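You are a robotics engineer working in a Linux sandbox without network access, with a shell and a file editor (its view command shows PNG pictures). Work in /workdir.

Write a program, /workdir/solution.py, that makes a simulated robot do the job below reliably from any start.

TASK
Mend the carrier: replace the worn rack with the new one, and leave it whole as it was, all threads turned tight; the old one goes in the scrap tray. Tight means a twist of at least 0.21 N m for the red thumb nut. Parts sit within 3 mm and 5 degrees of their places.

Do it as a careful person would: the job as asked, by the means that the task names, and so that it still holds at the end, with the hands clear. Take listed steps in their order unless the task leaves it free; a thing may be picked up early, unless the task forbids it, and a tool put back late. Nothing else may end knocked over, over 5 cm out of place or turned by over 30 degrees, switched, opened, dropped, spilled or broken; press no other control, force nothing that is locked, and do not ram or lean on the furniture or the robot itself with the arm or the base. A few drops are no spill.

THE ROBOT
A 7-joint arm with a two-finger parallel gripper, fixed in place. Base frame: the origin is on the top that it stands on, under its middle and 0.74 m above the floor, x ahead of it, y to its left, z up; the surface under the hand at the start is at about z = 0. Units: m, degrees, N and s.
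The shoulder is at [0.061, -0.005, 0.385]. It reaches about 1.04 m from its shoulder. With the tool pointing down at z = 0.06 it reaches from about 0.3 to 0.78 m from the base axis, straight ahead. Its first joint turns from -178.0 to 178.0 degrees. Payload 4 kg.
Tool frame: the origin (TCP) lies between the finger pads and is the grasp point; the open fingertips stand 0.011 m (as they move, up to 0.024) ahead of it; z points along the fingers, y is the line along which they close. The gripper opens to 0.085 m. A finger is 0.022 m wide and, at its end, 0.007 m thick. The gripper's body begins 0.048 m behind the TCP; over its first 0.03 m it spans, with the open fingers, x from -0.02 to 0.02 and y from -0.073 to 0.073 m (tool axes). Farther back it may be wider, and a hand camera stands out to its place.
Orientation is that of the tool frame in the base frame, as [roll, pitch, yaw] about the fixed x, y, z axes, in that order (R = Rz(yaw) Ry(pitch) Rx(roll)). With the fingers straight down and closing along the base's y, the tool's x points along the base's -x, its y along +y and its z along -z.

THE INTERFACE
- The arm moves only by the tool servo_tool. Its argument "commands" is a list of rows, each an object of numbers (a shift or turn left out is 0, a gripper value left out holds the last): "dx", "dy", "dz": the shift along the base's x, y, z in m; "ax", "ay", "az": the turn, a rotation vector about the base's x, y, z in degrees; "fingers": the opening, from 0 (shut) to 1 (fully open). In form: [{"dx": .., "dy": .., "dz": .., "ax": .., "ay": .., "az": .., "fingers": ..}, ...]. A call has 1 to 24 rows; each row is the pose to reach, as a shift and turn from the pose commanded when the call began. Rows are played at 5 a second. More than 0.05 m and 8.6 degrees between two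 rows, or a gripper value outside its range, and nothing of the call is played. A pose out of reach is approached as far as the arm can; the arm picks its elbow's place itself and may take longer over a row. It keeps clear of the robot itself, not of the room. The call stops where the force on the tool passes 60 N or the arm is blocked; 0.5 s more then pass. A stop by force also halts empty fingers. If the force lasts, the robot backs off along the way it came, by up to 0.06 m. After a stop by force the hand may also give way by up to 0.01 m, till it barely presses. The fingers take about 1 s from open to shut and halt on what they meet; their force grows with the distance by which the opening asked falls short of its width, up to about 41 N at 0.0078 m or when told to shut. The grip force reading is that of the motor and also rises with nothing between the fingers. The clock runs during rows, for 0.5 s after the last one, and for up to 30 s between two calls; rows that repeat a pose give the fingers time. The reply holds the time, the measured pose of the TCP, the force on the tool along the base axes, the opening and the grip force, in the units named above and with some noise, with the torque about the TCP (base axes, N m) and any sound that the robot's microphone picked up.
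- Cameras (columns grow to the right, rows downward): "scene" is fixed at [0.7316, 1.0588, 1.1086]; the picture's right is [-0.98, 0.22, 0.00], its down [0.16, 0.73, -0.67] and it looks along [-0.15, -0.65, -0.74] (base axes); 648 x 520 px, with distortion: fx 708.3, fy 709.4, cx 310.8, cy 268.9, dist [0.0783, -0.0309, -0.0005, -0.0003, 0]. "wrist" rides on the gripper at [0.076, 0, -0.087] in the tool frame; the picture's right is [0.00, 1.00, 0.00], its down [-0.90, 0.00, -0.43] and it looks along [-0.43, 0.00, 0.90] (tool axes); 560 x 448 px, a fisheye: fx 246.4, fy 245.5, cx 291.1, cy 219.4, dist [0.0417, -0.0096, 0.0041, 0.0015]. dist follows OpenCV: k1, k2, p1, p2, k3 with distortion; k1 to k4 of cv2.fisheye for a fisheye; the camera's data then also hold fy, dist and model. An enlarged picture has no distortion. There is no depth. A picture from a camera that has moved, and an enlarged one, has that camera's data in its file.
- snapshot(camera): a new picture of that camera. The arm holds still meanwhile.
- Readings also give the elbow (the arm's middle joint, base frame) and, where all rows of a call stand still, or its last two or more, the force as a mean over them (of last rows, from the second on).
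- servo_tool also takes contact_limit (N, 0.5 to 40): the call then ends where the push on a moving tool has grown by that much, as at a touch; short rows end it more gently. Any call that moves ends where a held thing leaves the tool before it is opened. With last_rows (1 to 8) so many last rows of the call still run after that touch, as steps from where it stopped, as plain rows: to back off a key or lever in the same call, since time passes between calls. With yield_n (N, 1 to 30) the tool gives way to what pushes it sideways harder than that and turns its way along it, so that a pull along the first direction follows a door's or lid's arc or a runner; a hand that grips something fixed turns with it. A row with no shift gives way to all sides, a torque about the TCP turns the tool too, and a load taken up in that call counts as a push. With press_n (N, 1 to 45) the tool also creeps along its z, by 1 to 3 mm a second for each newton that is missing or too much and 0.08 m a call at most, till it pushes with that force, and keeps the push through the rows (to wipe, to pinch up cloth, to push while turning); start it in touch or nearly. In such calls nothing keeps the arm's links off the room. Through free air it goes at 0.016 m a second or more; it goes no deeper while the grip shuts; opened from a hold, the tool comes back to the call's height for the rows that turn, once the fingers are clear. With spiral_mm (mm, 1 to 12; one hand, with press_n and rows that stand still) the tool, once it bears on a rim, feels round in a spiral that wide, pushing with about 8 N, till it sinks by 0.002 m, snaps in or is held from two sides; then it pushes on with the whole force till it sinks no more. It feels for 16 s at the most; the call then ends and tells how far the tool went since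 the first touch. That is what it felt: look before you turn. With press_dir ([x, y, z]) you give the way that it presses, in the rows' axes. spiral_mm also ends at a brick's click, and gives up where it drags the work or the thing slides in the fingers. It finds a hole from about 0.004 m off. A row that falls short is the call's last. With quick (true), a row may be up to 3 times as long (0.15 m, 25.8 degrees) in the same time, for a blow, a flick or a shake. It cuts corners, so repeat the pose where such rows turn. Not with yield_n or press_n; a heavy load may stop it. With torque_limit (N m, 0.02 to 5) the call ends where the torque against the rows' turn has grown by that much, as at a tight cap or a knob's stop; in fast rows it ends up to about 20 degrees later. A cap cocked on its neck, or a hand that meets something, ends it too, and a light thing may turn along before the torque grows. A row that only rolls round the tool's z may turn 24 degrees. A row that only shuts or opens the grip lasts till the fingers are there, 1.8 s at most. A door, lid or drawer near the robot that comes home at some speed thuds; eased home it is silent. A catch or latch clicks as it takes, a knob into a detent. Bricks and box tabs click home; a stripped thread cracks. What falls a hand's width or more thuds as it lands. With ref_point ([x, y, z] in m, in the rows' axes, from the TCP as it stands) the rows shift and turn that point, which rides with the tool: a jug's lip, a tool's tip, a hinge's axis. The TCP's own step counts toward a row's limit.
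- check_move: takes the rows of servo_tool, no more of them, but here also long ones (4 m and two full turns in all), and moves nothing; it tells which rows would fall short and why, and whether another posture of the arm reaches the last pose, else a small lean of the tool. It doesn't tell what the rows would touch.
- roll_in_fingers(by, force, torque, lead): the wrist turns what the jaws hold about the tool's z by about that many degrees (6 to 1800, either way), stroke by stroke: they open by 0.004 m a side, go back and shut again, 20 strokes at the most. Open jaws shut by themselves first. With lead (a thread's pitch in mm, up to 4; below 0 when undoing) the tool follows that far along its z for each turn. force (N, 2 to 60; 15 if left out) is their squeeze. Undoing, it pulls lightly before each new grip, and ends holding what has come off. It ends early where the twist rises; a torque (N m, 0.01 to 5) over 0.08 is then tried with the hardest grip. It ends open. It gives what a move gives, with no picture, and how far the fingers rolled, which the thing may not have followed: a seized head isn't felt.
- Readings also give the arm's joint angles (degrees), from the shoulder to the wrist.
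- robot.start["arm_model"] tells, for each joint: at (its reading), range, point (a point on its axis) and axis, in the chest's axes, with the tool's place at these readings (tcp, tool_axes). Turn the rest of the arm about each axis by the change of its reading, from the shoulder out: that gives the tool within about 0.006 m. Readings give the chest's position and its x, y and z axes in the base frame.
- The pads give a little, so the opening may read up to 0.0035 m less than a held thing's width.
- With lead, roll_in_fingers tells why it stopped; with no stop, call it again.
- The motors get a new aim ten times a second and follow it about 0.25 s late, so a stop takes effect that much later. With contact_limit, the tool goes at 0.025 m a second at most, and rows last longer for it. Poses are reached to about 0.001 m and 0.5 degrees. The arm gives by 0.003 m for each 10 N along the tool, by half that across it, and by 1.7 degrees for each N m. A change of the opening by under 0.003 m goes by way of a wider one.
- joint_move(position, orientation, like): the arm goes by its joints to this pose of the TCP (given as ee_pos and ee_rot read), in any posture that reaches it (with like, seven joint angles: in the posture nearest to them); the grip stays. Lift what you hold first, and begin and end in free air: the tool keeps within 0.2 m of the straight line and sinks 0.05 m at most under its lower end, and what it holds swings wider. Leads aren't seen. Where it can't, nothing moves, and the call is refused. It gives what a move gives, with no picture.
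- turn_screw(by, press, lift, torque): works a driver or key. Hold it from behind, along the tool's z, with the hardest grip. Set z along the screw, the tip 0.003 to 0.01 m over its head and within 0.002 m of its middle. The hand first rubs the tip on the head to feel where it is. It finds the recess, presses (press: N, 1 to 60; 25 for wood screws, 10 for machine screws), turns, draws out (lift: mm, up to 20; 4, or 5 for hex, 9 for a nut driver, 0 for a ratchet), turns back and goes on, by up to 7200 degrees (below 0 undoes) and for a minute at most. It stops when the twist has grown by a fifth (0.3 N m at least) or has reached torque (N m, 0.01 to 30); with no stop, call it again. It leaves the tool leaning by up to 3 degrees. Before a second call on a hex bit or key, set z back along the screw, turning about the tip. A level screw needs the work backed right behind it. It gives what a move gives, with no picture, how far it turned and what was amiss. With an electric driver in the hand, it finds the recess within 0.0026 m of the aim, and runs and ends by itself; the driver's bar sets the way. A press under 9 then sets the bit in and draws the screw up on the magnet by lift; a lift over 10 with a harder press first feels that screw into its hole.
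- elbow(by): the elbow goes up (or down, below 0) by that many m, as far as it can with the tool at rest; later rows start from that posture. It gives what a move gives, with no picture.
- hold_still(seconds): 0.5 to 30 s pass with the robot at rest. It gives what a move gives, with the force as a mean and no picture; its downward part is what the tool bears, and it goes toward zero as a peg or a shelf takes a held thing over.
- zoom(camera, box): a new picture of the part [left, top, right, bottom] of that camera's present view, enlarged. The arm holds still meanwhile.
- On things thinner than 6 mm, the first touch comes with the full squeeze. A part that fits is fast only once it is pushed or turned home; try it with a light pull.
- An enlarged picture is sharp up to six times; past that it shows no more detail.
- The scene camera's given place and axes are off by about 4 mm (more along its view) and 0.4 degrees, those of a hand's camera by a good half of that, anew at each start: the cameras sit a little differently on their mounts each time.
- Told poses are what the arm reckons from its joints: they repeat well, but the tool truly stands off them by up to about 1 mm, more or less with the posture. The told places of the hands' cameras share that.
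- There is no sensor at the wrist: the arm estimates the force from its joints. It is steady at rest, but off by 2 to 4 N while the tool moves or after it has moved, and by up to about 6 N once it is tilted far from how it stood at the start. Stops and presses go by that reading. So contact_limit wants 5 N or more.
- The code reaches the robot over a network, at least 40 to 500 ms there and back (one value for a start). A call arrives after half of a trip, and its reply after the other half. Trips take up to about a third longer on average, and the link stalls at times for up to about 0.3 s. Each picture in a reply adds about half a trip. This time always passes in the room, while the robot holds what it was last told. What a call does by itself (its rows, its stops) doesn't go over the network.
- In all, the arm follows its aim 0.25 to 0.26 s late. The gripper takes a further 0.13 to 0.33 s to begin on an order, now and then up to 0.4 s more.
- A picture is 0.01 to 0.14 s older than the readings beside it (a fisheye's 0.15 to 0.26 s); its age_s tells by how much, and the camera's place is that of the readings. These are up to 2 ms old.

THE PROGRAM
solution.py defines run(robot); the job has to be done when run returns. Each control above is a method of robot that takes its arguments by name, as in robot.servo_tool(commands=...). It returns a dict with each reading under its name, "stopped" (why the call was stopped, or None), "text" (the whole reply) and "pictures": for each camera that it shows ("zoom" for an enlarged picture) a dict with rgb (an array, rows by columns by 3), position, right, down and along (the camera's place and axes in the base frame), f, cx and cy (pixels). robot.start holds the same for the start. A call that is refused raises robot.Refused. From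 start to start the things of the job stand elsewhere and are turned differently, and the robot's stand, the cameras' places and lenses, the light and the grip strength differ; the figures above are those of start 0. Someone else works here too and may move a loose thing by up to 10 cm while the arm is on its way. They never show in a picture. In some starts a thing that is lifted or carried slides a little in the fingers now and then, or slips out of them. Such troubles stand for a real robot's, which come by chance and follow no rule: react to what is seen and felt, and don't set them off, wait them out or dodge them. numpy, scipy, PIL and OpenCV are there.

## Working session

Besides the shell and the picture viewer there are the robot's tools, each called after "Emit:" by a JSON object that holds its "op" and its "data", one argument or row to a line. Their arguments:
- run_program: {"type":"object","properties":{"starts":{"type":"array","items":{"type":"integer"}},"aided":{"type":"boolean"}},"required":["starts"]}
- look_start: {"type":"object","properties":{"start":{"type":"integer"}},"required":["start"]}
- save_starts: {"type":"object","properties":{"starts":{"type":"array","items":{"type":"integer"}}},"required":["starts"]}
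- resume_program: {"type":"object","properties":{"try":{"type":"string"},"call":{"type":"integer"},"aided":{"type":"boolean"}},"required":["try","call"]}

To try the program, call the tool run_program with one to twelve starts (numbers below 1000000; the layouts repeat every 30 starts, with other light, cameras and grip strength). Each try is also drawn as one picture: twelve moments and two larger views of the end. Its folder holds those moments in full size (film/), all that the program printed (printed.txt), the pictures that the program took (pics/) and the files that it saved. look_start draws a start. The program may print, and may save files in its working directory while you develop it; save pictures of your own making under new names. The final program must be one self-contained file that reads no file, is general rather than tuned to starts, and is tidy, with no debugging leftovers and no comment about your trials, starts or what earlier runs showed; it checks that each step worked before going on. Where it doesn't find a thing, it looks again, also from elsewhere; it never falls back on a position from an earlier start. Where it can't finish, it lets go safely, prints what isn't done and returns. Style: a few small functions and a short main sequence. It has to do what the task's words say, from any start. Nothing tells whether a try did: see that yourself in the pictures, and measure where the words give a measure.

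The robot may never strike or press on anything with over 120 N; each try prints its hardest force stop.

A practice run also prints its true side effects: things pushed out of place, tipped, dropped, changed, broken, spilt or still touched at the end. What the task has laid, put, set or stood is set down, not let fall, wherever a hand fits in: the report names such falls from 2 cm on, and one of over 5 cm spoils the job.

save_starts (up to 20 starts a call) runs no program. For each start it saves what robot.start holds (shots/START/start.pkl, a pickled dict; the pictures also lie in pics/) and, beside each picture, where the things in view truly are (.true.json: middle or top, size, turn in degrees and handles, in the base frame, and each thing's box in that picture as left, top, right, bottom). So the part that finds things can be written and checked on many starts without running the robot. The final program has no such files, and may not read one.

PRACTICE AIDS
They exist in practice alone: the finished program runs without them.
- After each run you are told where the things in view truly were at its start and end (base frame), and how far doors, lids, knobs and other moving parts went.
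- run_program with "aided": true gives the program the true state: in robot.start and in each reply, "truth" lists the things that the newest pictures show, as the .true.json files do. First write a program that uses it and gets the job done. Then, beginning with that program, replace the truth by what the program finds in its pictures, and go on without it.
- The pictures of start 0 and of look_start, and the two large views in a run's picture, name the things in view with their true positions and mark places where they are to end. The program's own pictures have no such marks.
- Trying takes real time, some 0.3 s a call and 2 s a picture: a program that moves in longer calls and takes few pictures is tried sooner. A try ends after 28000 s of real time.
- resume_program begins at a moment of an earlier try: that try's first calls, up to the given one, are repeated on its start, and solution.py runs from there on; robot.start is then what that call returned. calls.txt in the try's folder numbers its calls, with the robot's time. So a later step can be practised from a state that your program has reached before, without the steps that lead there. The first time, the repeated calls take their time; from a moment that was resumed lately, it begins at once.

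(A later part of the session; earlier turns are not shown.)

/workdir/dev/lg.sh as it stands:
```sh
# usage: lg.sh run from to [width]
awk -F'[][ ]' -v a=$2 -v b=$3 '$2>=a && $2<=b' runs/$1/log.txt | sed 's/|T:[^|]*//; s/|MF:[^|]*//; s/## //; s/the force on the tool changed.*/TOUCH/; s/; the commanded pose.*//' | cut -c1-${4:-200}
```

Emit:
{"op": "run_program", "data": {
  "starts": [17,19,26,25,27,1,2,4,6,7,8,9],
  "aided": true
}}

```text
start 17: the program ran to its end; ended at 1093 s after 417 calls; force stops 0; side effects: none; picture: runs/017_start17/film.png
truly, at the start (base frame, m): rack middle [0.655, 0.429, 0.018], turned 114.0 degrees; green end block middle [0.592, 0.316, 0.046], turned -135.0 degrees; green end block middle [0.419, 0.143, 0.046], turned -135.0 degrees; red thumb nut middle [0.592, 0.316, 0.066], turned -135.0 degrees; red thumb nut middle [0.419, 0.143, 0.066], turned -135.0 degrees; worn rack middle [0.506, 0.23, 0.04], turned -135.0 degrees; mend scrap top [0.389, -0.064, 0.004], turned -135.0 degrees; leaflet middle [0.683, -0.03, 0.133], turned -133.0 degrees; scrap tray middle [0.389, -0.064, 0.018], turned -135.0 degrees
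truly, at the end (base frame, m): rack middle [0.506, 0.229, 0.04], turned 45.0 degrees; green end block middle [0.592, 0.316, 0.046], turned -45.0 degrees; green end block middle [0.419, 0.143, 0.046], turned -135.0 degrees; red thumb nut middle [0.592, 0.316, 0.066], turned 110.0 degrees; red thumb nut middle [0.419, 0.143, 0.066], turned 112.0 degrees; worn rack middle [0.409, -0.07, 0.022], turned -141.0 degrees; mend scrap top [0.399, -0.076, 0.004], turned -141.0 degrees; leaflet middle [0.686, -0.034, 0.133], turned -134.0 degrees
[89 228s] Amiss: stopped in row 7: the held thing left the tool; the commanded pose is now the measured one
[109 260s] Amiss: injected drop
[161 418s] Amiss: injected drop
[185 458s] Amiss: injected drop
[204 496s] Amiss: injected drop
[216 544s] Amiss: a pose was out of reach
[227 586s] Amiss: a pose was out of reach
[417 1093s] The carrier is mended.

start 19: the program ran to its end; ended at 783 s after 357 calls; force stops 0; side effects: none; picture: runs/017_start19/film.png
truly, at the start (base frame, m): rack middle [0.115, 0.45, 0.018], turned 39.0 degrees; green end block middle [0.308, 0.245, 0.046], turned 0.0 degrees; green end block middle [0.553, 0.245, 0.046], turned 0.0 degrees; red thumb nut middle [0.308, 0.245, 0.066], turned 0.0 degrees; red thumb nut middle [0.553, 0.245, 0.066], turned 0.0 degrees; worn rack middle [0.43, 0.245, 0.04], turned 0.0 degrees; mend scrap top [0.72, 0.37, 0.004], turned 0.0 degrees
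truly, at the end (base frame, m): rack middle [0.43, 0.245, 0.04], turned 0.0 degrees; green end block middle [0.307, 0.245, 0.046], turned -1.0 degrees; green end block middle [0.553, 0.245, 0.046], turned 0.0 degrees; red thumb nut middle [0.308, 0.245, 0.066], turned -138.0 degrees; red thumb nut middle [0.553, 0.245, 0.066], turned 175.0 degrees; worn rack middle [0.711, 0.372, 0.022], turned 0.0 degrees; mend scrap top [0.72, 0.37, 0.004], turned 0.0 degrees; scrap tray middle [0.72, 0.37, 0.018], turned 0.0 degrees; leaflet middle [0.512, 0.591, 0.133], turned -3.0 degrees
[115 287s] Amiss: injected drop
[129 310s] Amiss: injected drop
[167 370s] Amiss: injected drop
[216 441s] Amiss: injected drop
[357 783s] The carrier is mended.

start 26: the program ran to its end; ended at 804 s after 378 calls; force stops 0; side effects: none; picture: runs/017_start26/film.png
truly, at the start (base frame, m): rack middle [0.525, 0.472, 0.018], turned -57.0 degrees; green end block middle [0.486, 0.281, 0.046], turned -135.0 degrees; green end block middle [0.313, 0.108, 0.046], turned -135.0 degrees; red thumb nut middle [0.486, 0.281, 0.066], turned -135.0 degrees; red thumb nut middle [0.313, 0.108, 0.066], turned -135.0 degrees; worn rack middle [0.4, 0.194, 0.04], turned -135.0 degrees; mend scrap top [0.283, -0.099, 0.004], turned -135.0 degrees
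truly, at the end (base frame, m): rack middle [0.399, 0.194, 0.04], turned 45.0 degrees; green end block middle [0.486, 0.281, 0.046], turned -135.0 degrees; green end block middle [0.313, 0.108, 0.046], turned -45.0 degrees; red thumb nut middle [0.486, 0.281, 0.066], turned 69.0 degrees; red thumb nut middle [0.313, 0.108, 0.066], turned 176.0 degrees; worn rack middle [0.291, -0.095, 0.022], turned -136.0 degrees; mend scrap top [0.284, -0.102, 0.004], turned -136.0 degrees; leaflet middle [0.627, -0.03, 0.133], turned -127.0 degrees
[64 144s] Amiss: injected drop
[77 163s] Amiss: injected drop
[150 322s] Amiss: injected drop
[196 411s] Amiss: injected drop
[378 804s] The carrier is mended.

start 25: the program ran to its end; ended at 685 s after 281 calls; force stops 0; side effects: none; picture: runs/017_start25/film.png
truly, at the start (base frame, m): rack middle [0.634, 0.132, 0.018], turned 54.0 degrees; green end block middle [0.592, 0.246, 0.046], turned -135.0 degrees; green end block middle [0.419, 0.072, 0.046], turned -135.0 degrees; red thumb nut middle [0.592, 0.246, 0.066], turned -135.0 degrees; red thumb nut middle [0.419, 0.072, 0.066], turned -135.0 degrees; worn rack middle [0.506, 0.159, 0.04], turned -135.0 degrees; mend scrap top [0.389, -0.134, 0.004], turned -135.0 degrees
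truly, at the end (base frame, m): rack middle [0.506, 0.159, 0.04], turned 45.0 degrees; green end block middle [0.593, 0.246, 0.046], turned -135.0 degrees; green end block middle [0.419, 0.072, 0.046], turned -134.0 degrees; red thumb nut middle [0.592, 0.246, 0.066], turned 156.0 degrees; red thumb nut middle [0.419, 0.072, 0.066], turned 178.0 degrees; worn rack middle [0.395, -0.127, 0.022], turned -135.0 degrees; mend scrap top [0.389, -0.134, 0.004], turned -135.0 degrees; leaflet middle [0.708, -0.111, 0.133], turned -131.0 degrees
[281 685s] The carrier is mended.

start 27: the program ran to its end; ended at 1609 s after 742 calls; force stops 0; side effects: none; picture: runs/017_start27/film.png
truly, at the start (base frame, m): rack middle [0.023, 0.385, 0.018], turned -26.0 degrees; green end block middle [0.308, 0.245, 0.046], turned 0.0 degrees; green end block middle [0.553, 0.245, 0.046], turned 0.0 degrees; red thumb nut middle [0.308, 0.245, 0.066], turned 0.0 degrees; red thumb nut middle [0.553, 0.245, 0.066], turned 0.0 degrees; worn rack middle [0.43, 0.245, 0.04], turned 0.0 degrees; mend scrap top [0.72, 0.37, 0.004], turned 0.0 degrees; leaflet middle [0.419, 0.574, 0.133], turned 4.0 degrees
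truly, at the end (base frame, m): rack middle [0.43, 0.245, 0.04], turned 180.0 degrees; green end block middle [0.307, 0.245, 0.046], turned 0.0 degrees; green end block middle [0.553, 0.245, 0.046], turned 0.0 degrees; red thumb nut middle [0.308, 0.245, 0.066], turned -150.0 degrees; red thumb nut middle [0.553, 0.245, 0.066], turned -173.0 degrees; worn rack middle [0.713, 0.373, 0.022], turned 0.0 degrees; mend scrap top [0.721, 0.373, 0.004], turned -1.0 degrees; scrap tray middle [0.721, 0.373, 0.018], turned -1.0 degrees; leaflet middle [0.419, 0.574, 0.133], turned 4.0 degrees
[111 316s] Amiss: stopped in row 14: the held thing left the tool; the commanded pose is now the measured one
[156 410s] Amiss: injected drop
[169 442s] Amiss: the fingers met something on the way to the worn rack
[177 457s] Amiss: the fingers met something on the way to the worn rack
[185 472s] Amiss: the fingers met something on the way to the worn rack
[198 498s] Amiss: injected drop
[345 762s] Amiss: the near nut was not found
[528 1155s] Amiss: the far nut will not lie on its foot
[667 1416s] Amiss: the fingers missed the far nut
[689 1459s] Amiss: injected drop
[742 1609s] The carrier is mended.

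start 1: the program ran to its end; ended at 1099 s after 551 calls; force stops 0; side effects: none; picture: runs/017_start1/film.png
truly, at the start (base frame, m): rack middle [0.625, 0.456, 0.018], turned -65.0 degrees; green end block middle [0.486, 0.281, 0.046], turned -135.0 degrees; green end block middle [0.313, 0.108, 0.046], turned -135.0 degrees; red thumb nut middle [0.486, 0.281, 0.066], turned -135.0 degrees; red thumb nut middle [0.313, 0.108, 0.066], turned -135.0 degrees; worn rack middle [0.4, 0.194, 0.04], turned -135.0 degrees; mend scrap top [0.283, -0.099, 0.004], turned -135.0 degrees; leaflet middle [0.56, -0.098, 0.133], turned -139.0 degrees; scrap tray middle [0.283, -0.099, 0.018], turned -135.0 degrees
truly, at the end (base frame, m): rack middle [0.647, 0.314, 0.018], turned -135.0 degrees; green end block middle [0.434, 0.386, 0.012], turned -135.0 degrees; green end block middle [0.264, 0.245, 0.012], turned -135.0 degrees; red thumb nut middle [0.676, 0.496, 0.012], turned 15.0 degrees; red thumb nut middle [0.368, 0.221, 0.014], turned 147.0 degrees; worn rack middle [0.339, 0.067, 0.018], turned -137.0 degrees; mend scrap top [0.282, -0.099, 0.004], turned -135.0 degrees; scrap tray middle [0.282, -0.099, 0.018], turned -135.0 degrees; leaflet middle [0.56, -0.098, 0.133], turned -139.0 degrees
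[78 171s] Amiss: injected drop
[180 396s] Amiss: a pose was out of reach
[338 777s] Amiss: injected drop
[375 846s] Amiss: injected drop
[405 887s] Amiss: the fingers met something on the way to the worn rack
[429 921s] Amiss: the fingers met something on the way to the worn rack
[453 956s] Amiss: the fingers met something on the way to the worn rack
[477 991s] Amiss: the fingers met something on the way to the worn rack
[501 1025s] Amiss: the fingers met something on the way to the worn rack
[525 1061s] Amiss: the fingers met something on the way to the worn rack
[549 1096s] Amiss: the fingers met something on the way to the worn rack
[551 1099s] Not done: scrap, the worn rack
[551 1099s] Not done: put on, the new rack
[551 1099s] Not done: put on, the near block
[551 1099s] Not done: put on, the far block
[551 1099s] Not done: screw on, the near nut
[551 1099s] Not done: screw on, the far nut

start 2: the program ran to its end; ended at 686 s after 294 calls; force stops 0; side effects: none; picture: runs/017_start2/film.png
truly, at the start (base frame, m): rack middle [0.64, 0.216, 0.018], turned 37.0 degrees; green end block middle [0.522, 0.316, 0.046], turned -135.0 degrees; green end block middle [0.348, 0.143, 0.046], turned -135.0 degrees; red thumb nut middle [0.522, 0.316, 0.066], turned -135.0 degrees; red thumb nut middle [0.348, 0.143, 0.066], turned -135.0 degrees; worn rack middle [0.435, 0.23, 0.04], turned -135.0 degrees; mend scrap top [0.318, -0.064, 0.004], turned -135.0 degrees
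truly, at the end (base frame, m): rack middle [0.435, 0.23, 0.04], turned 45.0 degrees; green end block middle [0.521, 0.316, 0.046], turned -135.0 degrees; green end block middle [0.348, 0.143, 0.046], turned -135.0 degrees; red thumb nut middle [0.522, 0.316, 0.066], turned 121.0 degrees; red thumb nut middle [0.348, 0.143, 0.066], turned 157.0 degrees; worn rack middle [0.325, -0.057, 0.022], turned -135.0 degrees; mend scrap top [0.318, -0.064, 0.004], turned -135.0 degrees; leaflet middle [0.695, 0.001, 0.133], turned -138.0 degrees
[294 686s] The carrier is mended.

start 4: the program ran to its end; ended at 884 s after 390 calls; force stops 0; side effects: none; picture: runs/017_start4/film.png
truly, at the start (base frame, m): rack middle [0.621, 0.371, 0.018], turned -23.0 degrees; green end block middle [0.486, 0.281, 0.046], turned -135.0 degrees; green end block middle [0.313, 0.108, 0.046], turned -135.0 degrees; red thumb nut middle [0.486, 0.281, 0.066], turned -135.0 degrees; red thumb nut middle [0.313, 0.108, 0.066], turned -135.0 degrees; worn rack middle [0.4, 0.194, 0.04], turned -135.0 degrees; mend scrap top [0.283, -0.099, 0.004], turned -135.0 degrees; leaflet middle [0.626, -0.058, 0.133], turned -146.0 degrees
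truly, at the end (base frame, m): rack middle [0.4, 0.194, 0.04], turned 45.0 degrees; green end block middle [0.486, 0.281, 0.046], turned -136.0 degrees; green end block middle [0.313, 0.108, 0.046], turned -135.0 degrees; red thumb nut middle [0.486, 0.281, 0.066], turned -145.0 degrees; red thumb nut middle [0.313, 0.108, 0.066], turned 129.0 degrees; worn rack middle [0.289, -0.092, 0.022], turned -135.0 degrees; leaflet middle [0.626, -0.058, 0.133], turned -146.0 degrees
[63 157s] Amiss: injected drop
[112 292s] Amiss: injected drop
[160 378s] Amiss: injected drop
[171 395s] Amiss: the fingers met something on the way to the new rack
[200 443s] Amiss: injected drop
[226 483s] Amiss: a pose was out of reach
[390 884s] The carrier is mended.

start 6: the program ran to its end; ended at 703 s after 310 calls; force stops 0; side effects: none; picture: runs/017_start6/film.png
truly, at the start (base frame, m): rack middle [0.707, 0.309, 0.018], turned -129.0 degrees; green end block middle [0.486, 0.281, 0.046], turned -135.0 degrees; green end block middle [0.313, 0.108, 0.046], turned -135.0 degrees; red thumb nut middle [0.486, 0.281, 0.066], turned -135.0 degrees; red thumb nut middle [0.313, 0.108, 0.066], turned -135.0 degrees; worn rack middle [0.4, 0.194, 0.04], turned -135.0 degrees; mend scrap top [0.283, -0.099, 0.004], turned -135.0 degrees
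truly, at the end (base frame, m): rack middle [0.4, 0.194, 0.04], turned -135.0 degrees; green end block middle [0.486, 0.281, 0.046], turned -135.0 degrees; green end block middle [0.313, 0.108, 0.046], turned -135.0 degrees; red thumb nut middle [0.486, 0.281, 0.066], turned 125.0 degrees; red thumb nut middle [0.313, 0.108, 0.066], turned 140.0 degrees; worn rack middle [0.289, -0.093, 0.022], turned -135.0 degrees; mend scrap top [0.283, -0.099, 0.004], turned -135.0 degrees; leaflet middle [0.689, -0.022, 0.133], turned -130.0 degrees
[76 164s] Amiss: the near nut is not in the fingers
[127 300s] Amiss: stopped in row 2: the held thing left the tool; the commanded pose is now the measured one
[310 702s] The carrier is mended.

start 7: the program ran to its end; ended at 704 s after 294 calls; force stops 0; side effects: none; picture: runs/017_start7/film.png
truly, at the start (base frame, m): rack middle [0.102, 0.431, 0.018], turned -79.0 degrees; green end block middle [0.308, 0.245, 0.046], turned 0.0 degrees; green end block middle [0.553, 0.245, 0.046], turned 0.0 degrees; red thumb nut middle [0.308, 0.245, 0.066], turned 0.0 degrees; red thumb nut middle [0.553, 0.245, 0.066], turned 0.0 degrees; worn rack middle [0.43, 0.245, 0.04], turned 0.0 degrees; mend scrap top [0.72, 0.37, 0.004], turned 0.0 degrees
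truly, at the end (base frame, m): rack middle [0.43, 0.245, 0.04], turned 180.0 degrees; green end block middle [0.307, 0.245, 0.046], turned 0.0 degrees; green end block middle [0.553, 0.245, 0.046], turned 0.0 degrees; red thumb nut middle [0.308, 0.245, 0.066], turned -158.0 degrees; red thumb nut middle [0.553, 0.245, 0.066], turned -143.0 degrees; worn rack middle [0.712, 0.373, 0.022], turned 0.0 degrees; mend scrap top [0.72, 0.37, 0.004], turned 0.0 degrees; scrap tray middle [0.72, 0.37, 0.018], turned 0.0 degrees; leaflet middle [0.561, 0.533, 0.133], turned 3.0 degrees
[155 356s] Amiss: the fingers missed the new rack
[294 704s] The carrier is mended.

start 8: the program ran to its end; ended at 797 s after 364 calls; force stops 0; side effects: none; picture: runs/017_start8/film.png
truly, at the start (base frame, m): rack middle [0.119, 0.361, 0.018], turned 164.0 degrees; green end block middle [0.308, 0.245, 0.046], turned 0.0 degrees; green end block middle [0.553, 0.245, 0.046], turned 0.0 degrees; red thumb nut middle [0.308, 0.245, 0.066], turned 0.0 degrees; red thumb nut middle [0.553, 0.245, 0.066], turned 0.0 degrees; worn rack middle [0.43, 0.245, 0.04], turned 0.0 degrees; mend scrap top [0.72, 0.37, 0.004], turned 0.0 degrees
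truly, at the end (base frame, m): rack middle [0.43, 0.245, 0.04], turned 0.0 degrees; green end block middle [0.307, 0.245, 0.046], turned 0.0 degrees; green end block middle [0.553, 0.245, 0.046], turned -180.0 degrees; red thumb nut middle [0.308, 0.245, 0.066], turned -98.0 degrees; red thumb nut middle [0.553, 0.245, 0.066], turned -143.0 degrees; worn rack middle [0.709, 0.372, 0.022], turned 0.0 degrees; mend scrap top [0.72, 0.37, 0.004], turned 0.0 degrees; scrap tray middle [0.72, 0.37, 0.018], turned 0.0 degrees; leaflet middle [0.395, 0.588, 0.133], turned 5.0 degrees
[64 169s] Amiss: injected drop
[128 322s] Amiss: injected drop
[155 360s] Amiss: injected drop
[173 394s] Amiss: injected drop
[364 797s] The carrier is mended.

start 9: the program ran to its end; ended at 750 s after 309 calls; force stops 0; side effects: none; picture: runs/017_start9/film.png
truly, at the start (base frame, m): rack middle [0.723, 0.197, 0.018], turned -142.0 degrees; green end block middle [0.592, 0.246, 0.046], turned -135.0 degrees; green end block middle [0.419, 0.072, 0.046], turned -135.0 degrees; red thumb nut middle [0.592, 0.246, 0.066], turned -135.0 degrees; red thumb nut middle [0.419, 0.072, 0.066], turned -135.0 degrees; worn rack middle [0.506, 0.159, 0.04], turned -135.0 degrees; mend scrap top [0.389, -0.134, 0.004], turned -135.0 degrees; leaflet middle [0.751, -0.059, 0.133], turned -125.0 degrees; scrap tray middle [0.389, -0.134, 0.018], turned -135.0 degrees
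truly, at the end (base frame, m): rack middle [0.505, 0.159, 0.04], turned -135.0 degrees; green end block middle [0.593, 0.246, 0.046], turned -135.0 degrees; green end block middle [0.419, 0.072, 0.046], turned -135.0 degrees; red thumb nut middle [0.592, 0.246, 0.066], turned 152.0 degrees; red thumb nut middle [0.419, 0.072, 0.066], turned 156.0 degrees; worn rack middle [0.395, -0.127, 0.022], turned -135.0 degrees; mend scrap top [0.389, -0.134, 0.004], turned -135.0 degrees; leaflet middle [0.751, -0.059, 0.133], turned -125.0 degrees
[184 407s] Amiss: the fingers missed the near block
[309 750s] The carrier is mended.
```

```bash
cd /workdir && grep -h "DRAG" runs/017_start*/log.txt | head -30; echo; grep -n "PRINT\|STEP\|located\|DRAG" runs/017_start1/log.txt | cut -c1-150 | sed -n 1,70p
```

```text
[385 859s] DRAG the worn rack [-12.9904  -7.5      0.    ]
[394 871s] DRAG the worn rack [-12.9904  -7.5      0.    ]
[410 894s] DRAG the worn rack [12.9904  7.5     0.    ]
[418 905s] DRAG the worn rack [-12.9904  -7.5      0.    ]
[434 928s] DRAG the worn rack [12.9904  7.5     0.    ]
[442 939s] DRAG the worn rack [-12.9904  -7.5      0.    ]
[458 962s] DRAG the worn rack [-12.9904  -7.5      0.    ]
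[466 974s] DRAG the worn rack [12.9904  7.5     0.    ]
[482 997s] DRAG the worn rack [-12.9904  -7.5      0.    ]
[490 1008s] DRAG the worn rack [12.9904  7.5     0.    ]
[506 1032s] DRAG the worn rack [-12.9904  -7.5      0.    ]
[514 1044s] DRAG the worn rack [12.9904  7.5     0.    ]
[530 1068s] DRAG the worn rack [-12.9904  -7.5      0.    ]
[538 1079s] DRAG the worn rack [12.9904  7.5     0.    ]
[211 517s] DRAG the worn rack [45.  0.  0.]
[222 558s] DRAG the worn rack [45.  0.  0.]
[233 600s] DRAG the worn rack [45.  0.  0.]
[160 353s] DRAG the worn rack [ 0. 45.  0.]

1:[0 0s] STEP find_carrier the worn rack 0
22:[17 29s] STEP locate the scrap tray 0
34:[25 41s] located the scrap tray 0 0 (283.1,-100.0,0.0|0.00,0.00,44.80)
35:[25 41s] STEP bring_near the new rack 0
46:[32 54s] located the new rack 0 0 (624.4,456.0,0.0|0.00,0.00,115.16)
51:[34 56s] located the new rack 0 0 (624.3,455.7,0.0|0.00,0.00,115.21)
68:[46 77s] STEP take_off the near nut 0
100:[76 165s] PRINT INJECT drop 10 17
103:[78 171s] PRINT Amiss: injected drop
1014:[180 396s] PRINT Amiss: a pose was out of reach
2040:[294 616s] located the near nut 0 90 (368.1,219.4,0.0|0.00,0.00,-123.22)
2041:[294 616s] STEP take_off the near nut 2
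2042:[294 616s] STEP take_off the near block 0
2059:[306 667s] STEP take_off the far nut 0
2091:[336 772s] PRINT INJECT drop 4 19
2094:[338 777s] PRINT Amiss: injected drop
2163:[353 801s] located the far nut 0 47 (677.8,491.8,0.0|0.00,0.00,-58.95)
2164:[353 801s] STEP take_off the far nut 1
2165:[353 801s] STEP take_off the far block 0
2182:[365 826s] STEP scrap the worn rack 0
2187:[367 830s] located the scrap tray 0 0 (280.6,-99.9,0.0|0.00,0.00,44.98)
2195:[373 842s] PRINT INJECT drop 3 11
2198:[375 846s] PRINT Amiss: injected drop
2209:[381 853s] located the worn rack 0 0 (351.0,72.0,0.0|0.00,0.00,44.21)
2210:[381 853s] STEP scrap the worn rack 1
2215:[383 856s] located the scrap tray 0 0 (282.9,-100.5,0.0|0.00,0.00,44.76)
2220:[385 859s] located the worn rack 0 0 (351.1,71.9,0.0|0.00,0.00,44.16)
2221:[385 859s] DRAG the worn rack [-12.9904  -7.5      0.    ]
2234:[394 871s] located the worn rack 0 0 (339.3,65.4,0.0|0.00,0.00,44.14)
2235:[394 871s] DRAG the worn rack [-12.9904  -7.5      0.    ]
2247:[402 882s] located the worn rack 0 0 (328.1,58.7,0.0|0.00,0.00,44.05)
2252:[405 887s] PRINT Amiss: the fingers met something on the way to the worn rack
2254:[406 889s] STEP scrap the worn rack 2
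2259:[408 891s] located the scrap tray 0 0 (280.9,-99.8,0.0|0.00,0.00,44.91)
2264:[410 894s] located the worn rack 0 0 (328.3,58.7,0.0|0.00,0.00,44.00)
2265:[410 894s] DRAG the worn rack [12.9904  7.5     0.    ]
2277:[418 905s] located the worn rack 0 0 (342.1,66.9,0.0|0.00,0.00,43.94)
2278:[418 905s] DRAG the worn rack [-12.9904  -7.5      0.    ]
2290:[426 916s] located the worn rack 0 0 (330.4,60.2,0.0|0.00,0.00,43.69)
2295:[429 921s] PRINT Amiss: the fingers met something on the way to the worn rack
2297:[430 923s] STEP scrap the worn rack 3
2302:[432 925s] located the scrap tray 0 0 (280.9,-99.8,0.0|0.00,0.00,45.02)
2307:[434 928s] located the worn rack 0 0 (330.5,59.9,0.0|0.00,0.00,43.69)
2308:[434 928s] DRAG the worn rack [12.9904  7.5     0.    ]
2320:[442 939s] located the worn rack 0 0 (343.3,68.5,0.0|0.00,0.00,43.69)
2321:[442 939s] DRAG the worn rack [-12.9904  -7.5      0.    ]
2333:[450 950s] located the worn rack 0 0 (331.9,61.2,0.0|0.00,0.00,43.51)
2338:[453 956s] PRINT Amiss: the fingers met something on the way to the worn rack
2340:[454 957s] STEP scrap the worn rack 4
2345:[456 959s] located the scrap tray 0 0 (280.5,-99.3,0.0|0.00,0.00,45.14)
2350:[458 962s] located the worn rack 0 0 (332.3,61.0,0.0|0.00,0.00,43.54)
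2351:[458 962s] DRAG the worn rack [-12.9904  -7.5      0.    ]
2363:[466 974s] located the worn rack 0 0 (320.5,54.6,0.0|0.00,0.00,43.41)
2364:[466 974s] DRAG the worn rack [12.9904  7.5     0.    ]
2376:[474 985s] located the worn rack 0 0 (333.6,62.1,0.0|0.00,0.00,43.32)
2381:[477 991s] PRINT Amiss: the fingers met something on the way to the worn rack
2383:[478 992s] STEP scrap the worn rack 5
2388:[480 994s] located the scrap tray 0 0 (280.3,-98.9,0.0|0.00,0.00,45.22)
2393:[482 997s] located the worn rack 0 0 (333.8,61.8,0.0|0.00,0.00,43.34)
2394:[482 997s] DRAG the worn rack [-12.9904  -7.5      0.    ]
2406:[490 1008s] located the worn rack 0 0 (322.6,54.5,0.0|0.00,0.00,43.40)
2407:[490 1008s] DRAG the worn rack [12.9904  7.5     0.    ]
2419:[498 1020s] located the worn rack 0 0 (335.5,63.3,0.0|0.00,0.00,43.39)
2424:[501 1025s] PRINT Amiss: the fingers met something on the way to the worn rack
2426:[502 1027s] STEP scrap the worn rack 6
2431:[504 1029s] located the scrap tray 0 0 (279.7,-99.4,0.0|0.00,0.00,45.27)
2436:[506 1032s] located the worn rack 0 0 (335.3,63.1,0.0|0.00,0.00,43.42)
2437:[506 1032s] DRAG the worn rack [-12.9904  -7.5      0.    ]
2449:[514 1044s] located the worn rack 0 0 (323.7,56.0,0.0|0.00,0.00,43.23)
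2450:[514 1044s] DRAG the worn rack [12.9904  7.5     0.    ]
```

```bash
cd /workdir && grep -n "PRINT\|STEP\|located\|DRAG" runs/017_start27/log.txt | cut -c1-150 | sed -n 1,90p
```

```text
1:[0 0s] STEP find_carrier the worn rack 0
21:[16 29s] STEP locate the scrap tray 0
33:[24 43s] located the scrap tray 0 0 (720.8,368.4,0.0|0.00,0.00,0.48)
34:[24 43s] STEP bring_near the new rack 0
103:[31 73s] located the new rack 0 0 (21.3,383.7,0.0|0.00,0.00,153.72)
104:[31 73s] STEP take_off the near nut 0
146:[68 186s] STEP take_off the near block 0
163:[80 206s] STEP take_off the far nut 0
196:[111 316s] PRINT Amiss: stopped in row 14: the held thing left the tool; the commanded pose is now the measured one
405:[134 354s] located the far nut 0 180 (681.7,248.8,0.0|0.00,0.00,1.24)
406:[134 354s] STEP take_off the far nut 1
407:[134 354s] STEP take_off the far block 0
424:[146 388s] STEP scrap the worn rack 0
429:[148 391s] located the scrap tray 0 0 (720.2,371.3,0.0|0.00,0.00,-0.44)
437:[154 404s] PRINT INJECT drop 6 11
440:[156 410s] PRINT Amiss: injected drop
494:[162 423s] located the worn rack 0 0 (648.8,344.9,22.1|0.73,7.40,-1.74)
495:[162 423s] STEP scrap the worn rack 1
500:[164 430s] located the scrap tray 0 0 (722.1,371.5,0.0|0.00,0.00,0.04)
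513:[166 433s] located the worn rack 0 0 (649.0,344.6,22.1|0.77,7.39,-1.74)
518:[169 442s] PRINT Amiss: the fingers met something on the way to the worn rack
520:[170 443s] STEP scrap the worn rack 2
525:[172 445s] located the scrap tray 0 0 (722.3,371.4,0.0|0.00,0.00,0.11)
538:[174 448s] located the worn rack 0 0 (648.8,344.8,22.1|0.74,7.39,-1.75)
543:[177 457s] PRINT Amiss: the fingers met something on the way to the worn rack
545:[178 458s] STEP scrap the worn rack 3
550:[180 460s] located the scrap tray 0 0 (721.9,371.3,0.0|0.00,0.00,0.01)
563:[182 463s] located the worn rack 0 0 (648.8,344.8,22.7|0.74,7.53,-1.76)
568:[185 472s] PRINT Amiss: the fingers met something on the way to the worn rack
570:[186 473s] STEP scrap the worn rack 4
575:[188 475s] located the scrap tray 0 0 (722.4,371.8,0.0|0.00,0.00,0.09)
597:[190 478s] located the worn rack 0 0 (648.7,344.6,22.4|0.58,7.45,-1.71)
605:[196 494s] PRINT INJECT drop 0 4
608:[198 498s] PRINT Amiss: injected drop
615:[202 502s] located the worn rack 0 0 (696.6,365.7,0.0|0.00,0.00,2.37)
616:[202 502s] STEP scrap the worn rack 5
621:[204 504s] located the scrap tray 0 0 (721.9,371.6,0.0|0.00,0.00,-0.19)
626:[206 507s] located the worn rack 0 0 (696.9,365.8,0.0|0.00,0.00,2.38)
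648:[221 530s] located the scrap tray 0 0 (721.8,371.5,0.0|0.00,0.00,-0.12)
653:[223 532s] located the worn rack 0 0 (713.0,373.1,0.0|0.00,0.00,-0.12)
655:[223 532s] STEP put_on the new rack 0
661:[226 540s] located the new rack 0 0 (20.7,383.7,0.0|0.00,0.00,153.76)
681:[239 566s] STEP put_on the near block 0
700:[249 568s] located the near block 0 0 (349.2,114.8,0.0|0.00,0.00,-0.09)
720:[262 595s] STEP put_on the far block 0
733:[266 598s] located the far block 0 0 (589.0,133.4,0.0|0.00,0.00,-0.03)
753:[279 623s] STEP screw_on the near nut 0
1085:[345 762s] PRINT Amiss: the near nut was not found
1086:[345 762s] STEP screw_on the near nut 1
1092:[349 772s] located the near nut 0 0 (269.2,354.0,0.0|0.00,0.00,0.00)
1142:[390 901s] STEP screw_on the far nut 0
1199:[396 904s] located the far nut 0 180 (681.5,248.6,0.0|0.00,0.00,-8.48)
1276:[419 949s] located the far nut 0 180 (714.4,158.5,0.0|0.00,0.00,0.56)
1353:[442 991s] located the far nut 0 180 (715.6,160.3,0.0|0.00,0.00,-4.19)
1430:[465 1033s] located the far nut 0 180 (715.8,159.8,0.0|0.00,0.00,-2.93)
1507:[488 1075s] located the far nut 0 180 (714.9,160.6,0.0|0.00,0.00,-3.59)
1584:[511 1114s] located the far nut 0 180 (715.0,160.4,0.0|0.00,0.00,-3.62)
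1605:[528 1155s] PRINT Amiss: the far nut will not lie on its foot
1606:[528 1155s] STEP screw_on the far nut 1
1663:[534 1157s] located the far nut 0 180 (716.0,160.4,0.0|0.00,0.00,-3.64)
1740:[557 1201s] located the far nut 0 180 (715.9,160.2,0.0|0.00,0.00,-3.11)
1817:[580 1244s] located the far nut 0 180 (716.3,160.9,0.0|0.00,0.00,-4.65)
1950:[609 1298s] located the far nut 0 180 (722.2,161.0,0.0|0.00,0.00,4.18)
2083:[638 1353s] located the far nut 0 180 (721.8,163.5,0.0|0.00,0.00,1.02)
2160:[661 1395s] located the far nut 0 180 (714.8,160.4,0.0|0.00,0.00,-3.93)
2168:[667 1416s] PRINT Amiss: the fingers missed the far nut
2170:[668 1418s] STEP screw_on the far nut 2
2283:[680 1433s] located the far nut 0 180 (762.6,130.9,0.0|0.00,0.00,-6.81)
2292:[687 1455s] PRINT INJECT drop 1 5
2295:[689 1459s] PRINT Amiss: injected drop
2306:[697 1465s] located the far nut 0 0 (672.4,184.4,0.0|0.00,0.00,0.01)
2307:[697 1465s] STEP screw_on the far nut 3
2312:[700 1468s] located the far nut 0 0 (672.5,184.4,0.0|0.00,0.00,1.85)
2363:[742 1609s] PRINT The carrier is mended.
```

```bash
cd /workdir && sh dev/lg.sh 017_start27 279 300 170 | awk '!/spot/ || n++<14' | head -70; ls runs/017_start27/pics | sed -n 1,400p | awk -F_ '$1>=280 && $1<=290' | head -30
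```

```text
[279 623s] servo 2 pos:[0.5513,0.2438,0.1148]|rot:[179.9,0.1,-0.1]|F:[2.0,-1.2,-1.0]|op:0.0548|ff:0.1|q:[25.4,51.3,-1.5,84.0,1.8,44.8,-27.7]
[279 623s] STEP screw_on the near nut 0
[280 626s] servo 11 pos:[0.2694,0.3541,0.1152]|rot:[179.9,0.0,-0.1]|F:[1.6,-2.1,0.0]|op:0.0848|ff:0.0|q:[60.7,40.2,2.1,113.3,-2.9,26.6,-56.6]
[280 626s] arrive (-0.1,0.2,-0.2|-0.10,0.00,0.08)
[281 626s] spot red 0 0 0.34 (179.5,614.3,0.0|0.00,0.00,0.00)
[282 626s] fit295 red 0 0 (183.5,605.6,-0.3|0.00,0.00,-0.10) q=0.23 n=120 ERR [-86.5 250.6  -0.3] yaw -0.1 tilt 0
[282 626s] spot red 0 47 0.39 (190.3,604.4,0.0|0.00,0.00,70.00)
[283 626s] fit296 red 0 47 (191.4,606.6,5.1|0.00,0.00,65.11) q=0.20 n=182 ERR [-78.6 251.6  11.5] yaw 168.1 tilt 0
[283 626s] fit297 red 0 47 (181.1,609.1,0.1|0.00,0.00,94.38) q=0.19 n=182 ERR [-88.9 254.1   6.5] yaw -162.6 tilt 0
[283 626s] fit298 red 0 47 (182.0,605.8,-0.2|0.00,0.00,113.59) q=0.20 n=182 ERR [-88.  250.8   6.1] yaw -143.4 tilt 0
[283 626s] fit299 red 0 47 (182.6,604.4,0.3|0.00,0.00,117.03) q=0.20 n=182 ERR [-87.4 249.4   6.7] yaw -140.0 tilt 0
[283 626s] fit300 red 0 47 (208.8,588.5,19.4|0.00,0.00,153.63) q=0.20 n=182 ERR [-61.2 233.5  25.7] yaw -103.4 tilt 0
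[283 626s] fit301 red 0 47 (181.9,607.9,-0.2|0.00,0.00,178.71) q=0.19 n=182 ERR [-88.1 252.9   6.2] yaw -78.3 tilt 0
[283 626s] fit302 red 0 47 (182.4,608.7,0.1|0.00,0.00,176.89) q=0.18 n=182 ERR [-87.6 253.7   6.5] yaw -80.1 tilt 0
[283 626s] fit303 red 0 47 (188.2,599.3,-0.5|0.00,0.00,-151.31) q=0.16 n=182 ERR [-81.8 244.3   5.8] yaw -48.3 tilt 0
[283 626s] fit304 red 0 47 (194.0,597.1,-0.9|0.00,0.00,-106.84) q=0.29 n=182 ERR [-76.  242.1   5.5] yaw -3.8 tilt 0
[283 626s] fit305 red 0 47 (194.5,596.3,-0.3|0.00,0.00,-107.52) q=0.24 n=182 ERR [-75.5 241.3   6.1] yaw -4.5 tilt 0
[283 626s] fit306 red 0 47 (194.6,596.1,-0.1|0.00,0.00,-107.51) q=0.24 n=182 ERR [-75.4 241.1   6.2] yaw -4.5 tilt 0
[283 626s] fit307 red 0 47 (195.6,594.9,0.7|0.00,0.00,-101.18) q=0.24 n=182 ERR [-74.4 239.9   7. ] yaw 1.8 tilt 0
[283 626s] fit308 red 0 47 (173.7,625.7,-9.3|0.00,0.00,-43.00) q=0.19 n=182 ERR [-96.3 270.7  -3. ] yaw 60.0 tilt 0
[283 626s] fit309 red 0 47 (180.9,617.2,-15.1|0.00,0.00,-17.33) q=0.28 n=182 ERR [-89.1 262.2  -8.8] yaw 85.7 tilt 0
[283 626s] fit310 red 0 47 (179.1,620.2,-17.2|0.00,0.00,-18.28) q=0.29 n=182 ERR [-90.9 265.2 -10.9] yaw 84.7 tilt 0
[283 626s] fit311 red 0 47 (172.1,625.5,-10.5|0.00,0.00,1.48) q=0.23 n=182 ERR [-97.9 270.5  -4.1] yaw 104.5 tilt 0
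[283 626s] fit312 red 0 47 (166.0,637.3,-18.7|0.00,0.00,10.08) q=0.21 n=182 ERR [-104.   282.3  -12.3] yaw 113.1 tilt 0
[283 626s] fit313 red 0 47 (180.1,611.3,0.1|0.00,0.00,48.92) q=0.15 n=182 ERR [-89.9 256.3   6.5] yaw 151.9 tilt 0
[283 626s] spot red 0 90 0.54 (192.3,604.5,0.0|0.00,0.00,50.00)
[284 626s] fit314 red 0 90 (178.2,618.8,-17.9|0.00,0.00,51.07) q=0.28 n=94 ERR [-91.8 263.8 -10.9] yaw 154.1 tilt 0
[284 626s] fit315 red 0 90 (188.8,612.0,-0.0|0.00,0.00,90.14) q=0.21 n=94 ERR [-81.2 257.    7. ] yaw -166.9 tilt 0
[284 626s] fit316 red 0 90 (188.5,612.1,0.3|0.00,0.00,92.07) q=0.23 n=94 ERR [-81.5 257.1   7.3] yaw -164.9 tilt 0
[284 626s] fit317 red 0 90 (187.3,612.9,-0.3|0.00,0.00,102.25) q=0.20 n=94 ERR [-82.7 257.9   6.7] yaw -154.7 tilt 0
[284 626s] fit318 red 0 90 (182.4,613.5,-2.6|0.00,0.00,150.54) q=0.20 n=94 ERR [-87.6 258.5   4.4] yaw -106.5 tilt 0
[284 626s] fit319 red 0 90 (182.7,613.1,-2.4|0.00,0.00,150.68) q=0.20 n=94 ERR [-87.3 258.1   4.6] yaw -106.3 tilt 0
[284 626s] fit320 red 0 90 (191.9,596.6,-0.4|0.00,0.00,168.42) q=0.20 n=94 ERR [-78.1 241.6   6.6] yaw -88.6 tilt 0
[284 626s] fit321 red 0 90 (196.5,596.1,-1.0|0.00,0.00,-176.00) q=0.23 n=94 ERR [-73.5 241.1   6. ] yaw -73.0 tilt 0
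[284 626s] fit322 red 0 90 (196.4,597.4,-0.3|0.00,0.00,-149.65) q=0.27 n=94 ERR [-73.6 242.4   6.7] yaw -46.7 tilt 0
[284 626s] fit323 red 0 90 (179.6,608.3,-5.1|0.00,0.00,-128.09) q=0.24 n=94 ERR [-90.4 253.3   1.9] yaw -25.1 tilt 0
[284 626s] fit324 red 0 90 (186.6,601.6,0.0|0.00,0.00,-107.59) q=0.20 n=94 ERR [-83.4 246.6   7. ] yaw -4.6 tilt 0
[284 626s] fit325 red 0 90 (189.6,601.3,0.3|0.00,0.00,-88.54) q=0.19 n=94 ERR [-80.4 246.3   7.3] yaw 14.5 tilt 0
[284 626s] fit326 red 0 90 (190.3,603.0,0.0|0.00,0.00,-70.09) q=0.22 n=94 ERR [-79.7 248.    7. ] yaw 32.9 tilt 0
[284 626s] fit327 red 0 90 (191.3,608.0,-2.3|0.00,0.00,-31.61) q=0.23 n=94 ERR [-78.7 253.    4.7] yaw 71.4 tilt 0
[284 626s] fit328 red 0 90 (191.4,607.8,-2.1|0.00,0.00,-31.72) q=0.23 n=94 ERR [-78.6 252.8   4.9] yaw 71.3 tilt 0
[284 626s] fit329 red 0 90 (192.6,596.0,-0.1|0.00,0.00,-8.82) q=0.17 n=94 ERR [-77.4 241.    6.9] yaw 94.2 tilt 0
[284 626s] fit330 red 0 90 (194.9,589.7,3.3|0.00,0.00,8.61) q=0.23 n=94 ERR [-75.1 234.7  10.3] yaw 111.6 tilt 0
[284 626s] fit331 red 0 90 (194.9,596.6,-0.2|0.00,0.00,32.29) q=0.29 n=94 ERR [-75.1 241.6   6.8] yaw 135.3 tilt 0
[284 626s] spot red 0 180 0.34 (179.5,614.3,0.0|0.00,0.00,0.00)
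[285 626s] fit332 red 0 180 (179.2,614.2,-0.1|0.00,0.00,-6.18) q=0.23 n=194 ERR [-90.8 259.2  -0.1] yaw -0.2 tilt 0
[285 626s] spot red 0 0 0.52 (331.5,654.3,34.0|0.00,0.00,0.00)
[285 626s] spot red 0 47 0.57 (330.0,646.3,34.0|0.00,0.00,166.00)
[285 626s] spot red 0 90 0.63 (329.7,637.2,34.0|0.00,0.00,42.00)
[285 626s] spot red 0 180 0.52 (331.5,654.3,34.0|0.00,0.00,0.00)
[285 626s] spot red 0 0 0.38 (331.5,608.3,58.0|0.00,0.00,0.00)
[285 626s] spot red 0 47 0.41 (333.5,594.3,58.0|0.00,0.00,0.00)
[285 626s] spot red 0 90 0.56 (332.2,591.2,58.0|0.00,0.00,48.00)
[285 626s] spot red 0 180 0.38 (331.5,608.3,58.0|0.00,0.00,0.00)
[285 626s] spot red 0 0 0.36 (333.5,594.3,65.7|0.00,0.00,0.00)
[285 626s] spot red 0 47 0.38 (333.5,580.3,65.7|0.00,0.00,0.00)
[287 640s] servo 8 pos:[0.279,0.3695,0.3609]|rot:[179.9,0.0,-0.1]|F:[0.6,-0.4,-1.0]|op:0.0848|ff:0.1|q:[61.4,18.9,3.1,92.1,-1.1,69.1,-58.2]
[288 643s] servo 10 pos:[0.2693,0.375,0.3598]|rot:[179.7,0.1,60.6]|F:[2.5,-1.3,0.6]|op:0.0848|ff:0.0|q:[53.8,19.5,-9.7,91.8,3.7,69.1,-3.7]
[290 643s] fit333 red 0 0 (268.7,354.3,0.3|0.00,0.00,0.00) q=0.99 n=120 ERR [-1.3 -0.7  0.3] yaw 0.0 tilt 0
[291 646s] servo 8 pos:[0.2778,0.3701,0.36]|rot:[179.9,0.1,-0.3]|F:[0.8,0.5,-1.1]|op:0.0848|ff:0.0|q:[60.5,18.9,1.7,92.2,-0.7,69.0,-58.9]
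[292 649s] servo 10 pos:[0.2682,0.3539,0.1148]|rot:[179.9,0.1,-0.1]|F:[1.2,-1.3,-1.1]|op:0.0848|ff:0.0|q:[59.8,40.2,0.7,113.4,-1.2,26.5,-58.3]
[292 649s] arrive (-0.5,0.4,0.2|-0.10,-0.10,0.10)
[294 649s] fit334 red 0 0 (184.3,605.6,-0.2|0.00,0.00,0.03) q=0.28 n=120 ERR [-85.7 250.6  -0.2] yaw 0.0 tilt 0
[295 649s] fit335 red 0 47 (188.8,613.4,0.3|0.00,0.00,64.76) q=0.19 n=182 ERR [-81.2 258.4   6.7] yaw 167.8 tilt 0
[295 649s] fit336 red 0 47 (182.4,608.2,-0.3|0.00,0.00,102.98) q=0.21 n=182 ERR [-87.6 253.2   6. ] yaw -154.0 tilt 0
[295 649s] fit337 red 0 47 (181.8,608.4,-2.0|0.00,0.00,114.33) q=0.21 n=182 ERR [-88.2 253.4   4.3] yaw -142.7 tilt 0
[295 649s] fit338 red 0 47 (183.6,604.1,0.5|0.00,0.00,117.49) q=0.20 n=182 ERR [-86.4 249.1   6.9] yaw -139.5 tilt 0
[295 649s] fit339 red 0 47 (208.5,589.8,18.4|0.00,0.00,151.72) q=0.20 n=182 ERR [-61.5 234.8  24.7] yaw -105.3 tilt 0
[295 649s] fit340 red 0 47 (183.0,606.0,-0.2|0.00,0.00,-178.80) q=0.16 n=182 ERR [-87.  251.    6.1] yaw -75.8 tilt 0
[295 649s] fit341 red 0 47 (183.7,607.3,0.1|0.00,0.00,-175.71) q=0.16 n=182 ERR [-86.3 252.3   6.4] yaw -72.7 tilt 0
280_wrist.json
280_wrist.png
281_zoom.json
281_zoom.png
282_zoom.json
282_zoom.png
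283_zoom.json
283_zoom.png
284_zoom.json
284_zoom.png
285_zoom.json
285_zoom.png
286_zoom.json
286_zoom.png
287_zoom.json
287_zoom.png
288_zoom.json
288_zoom.png
```

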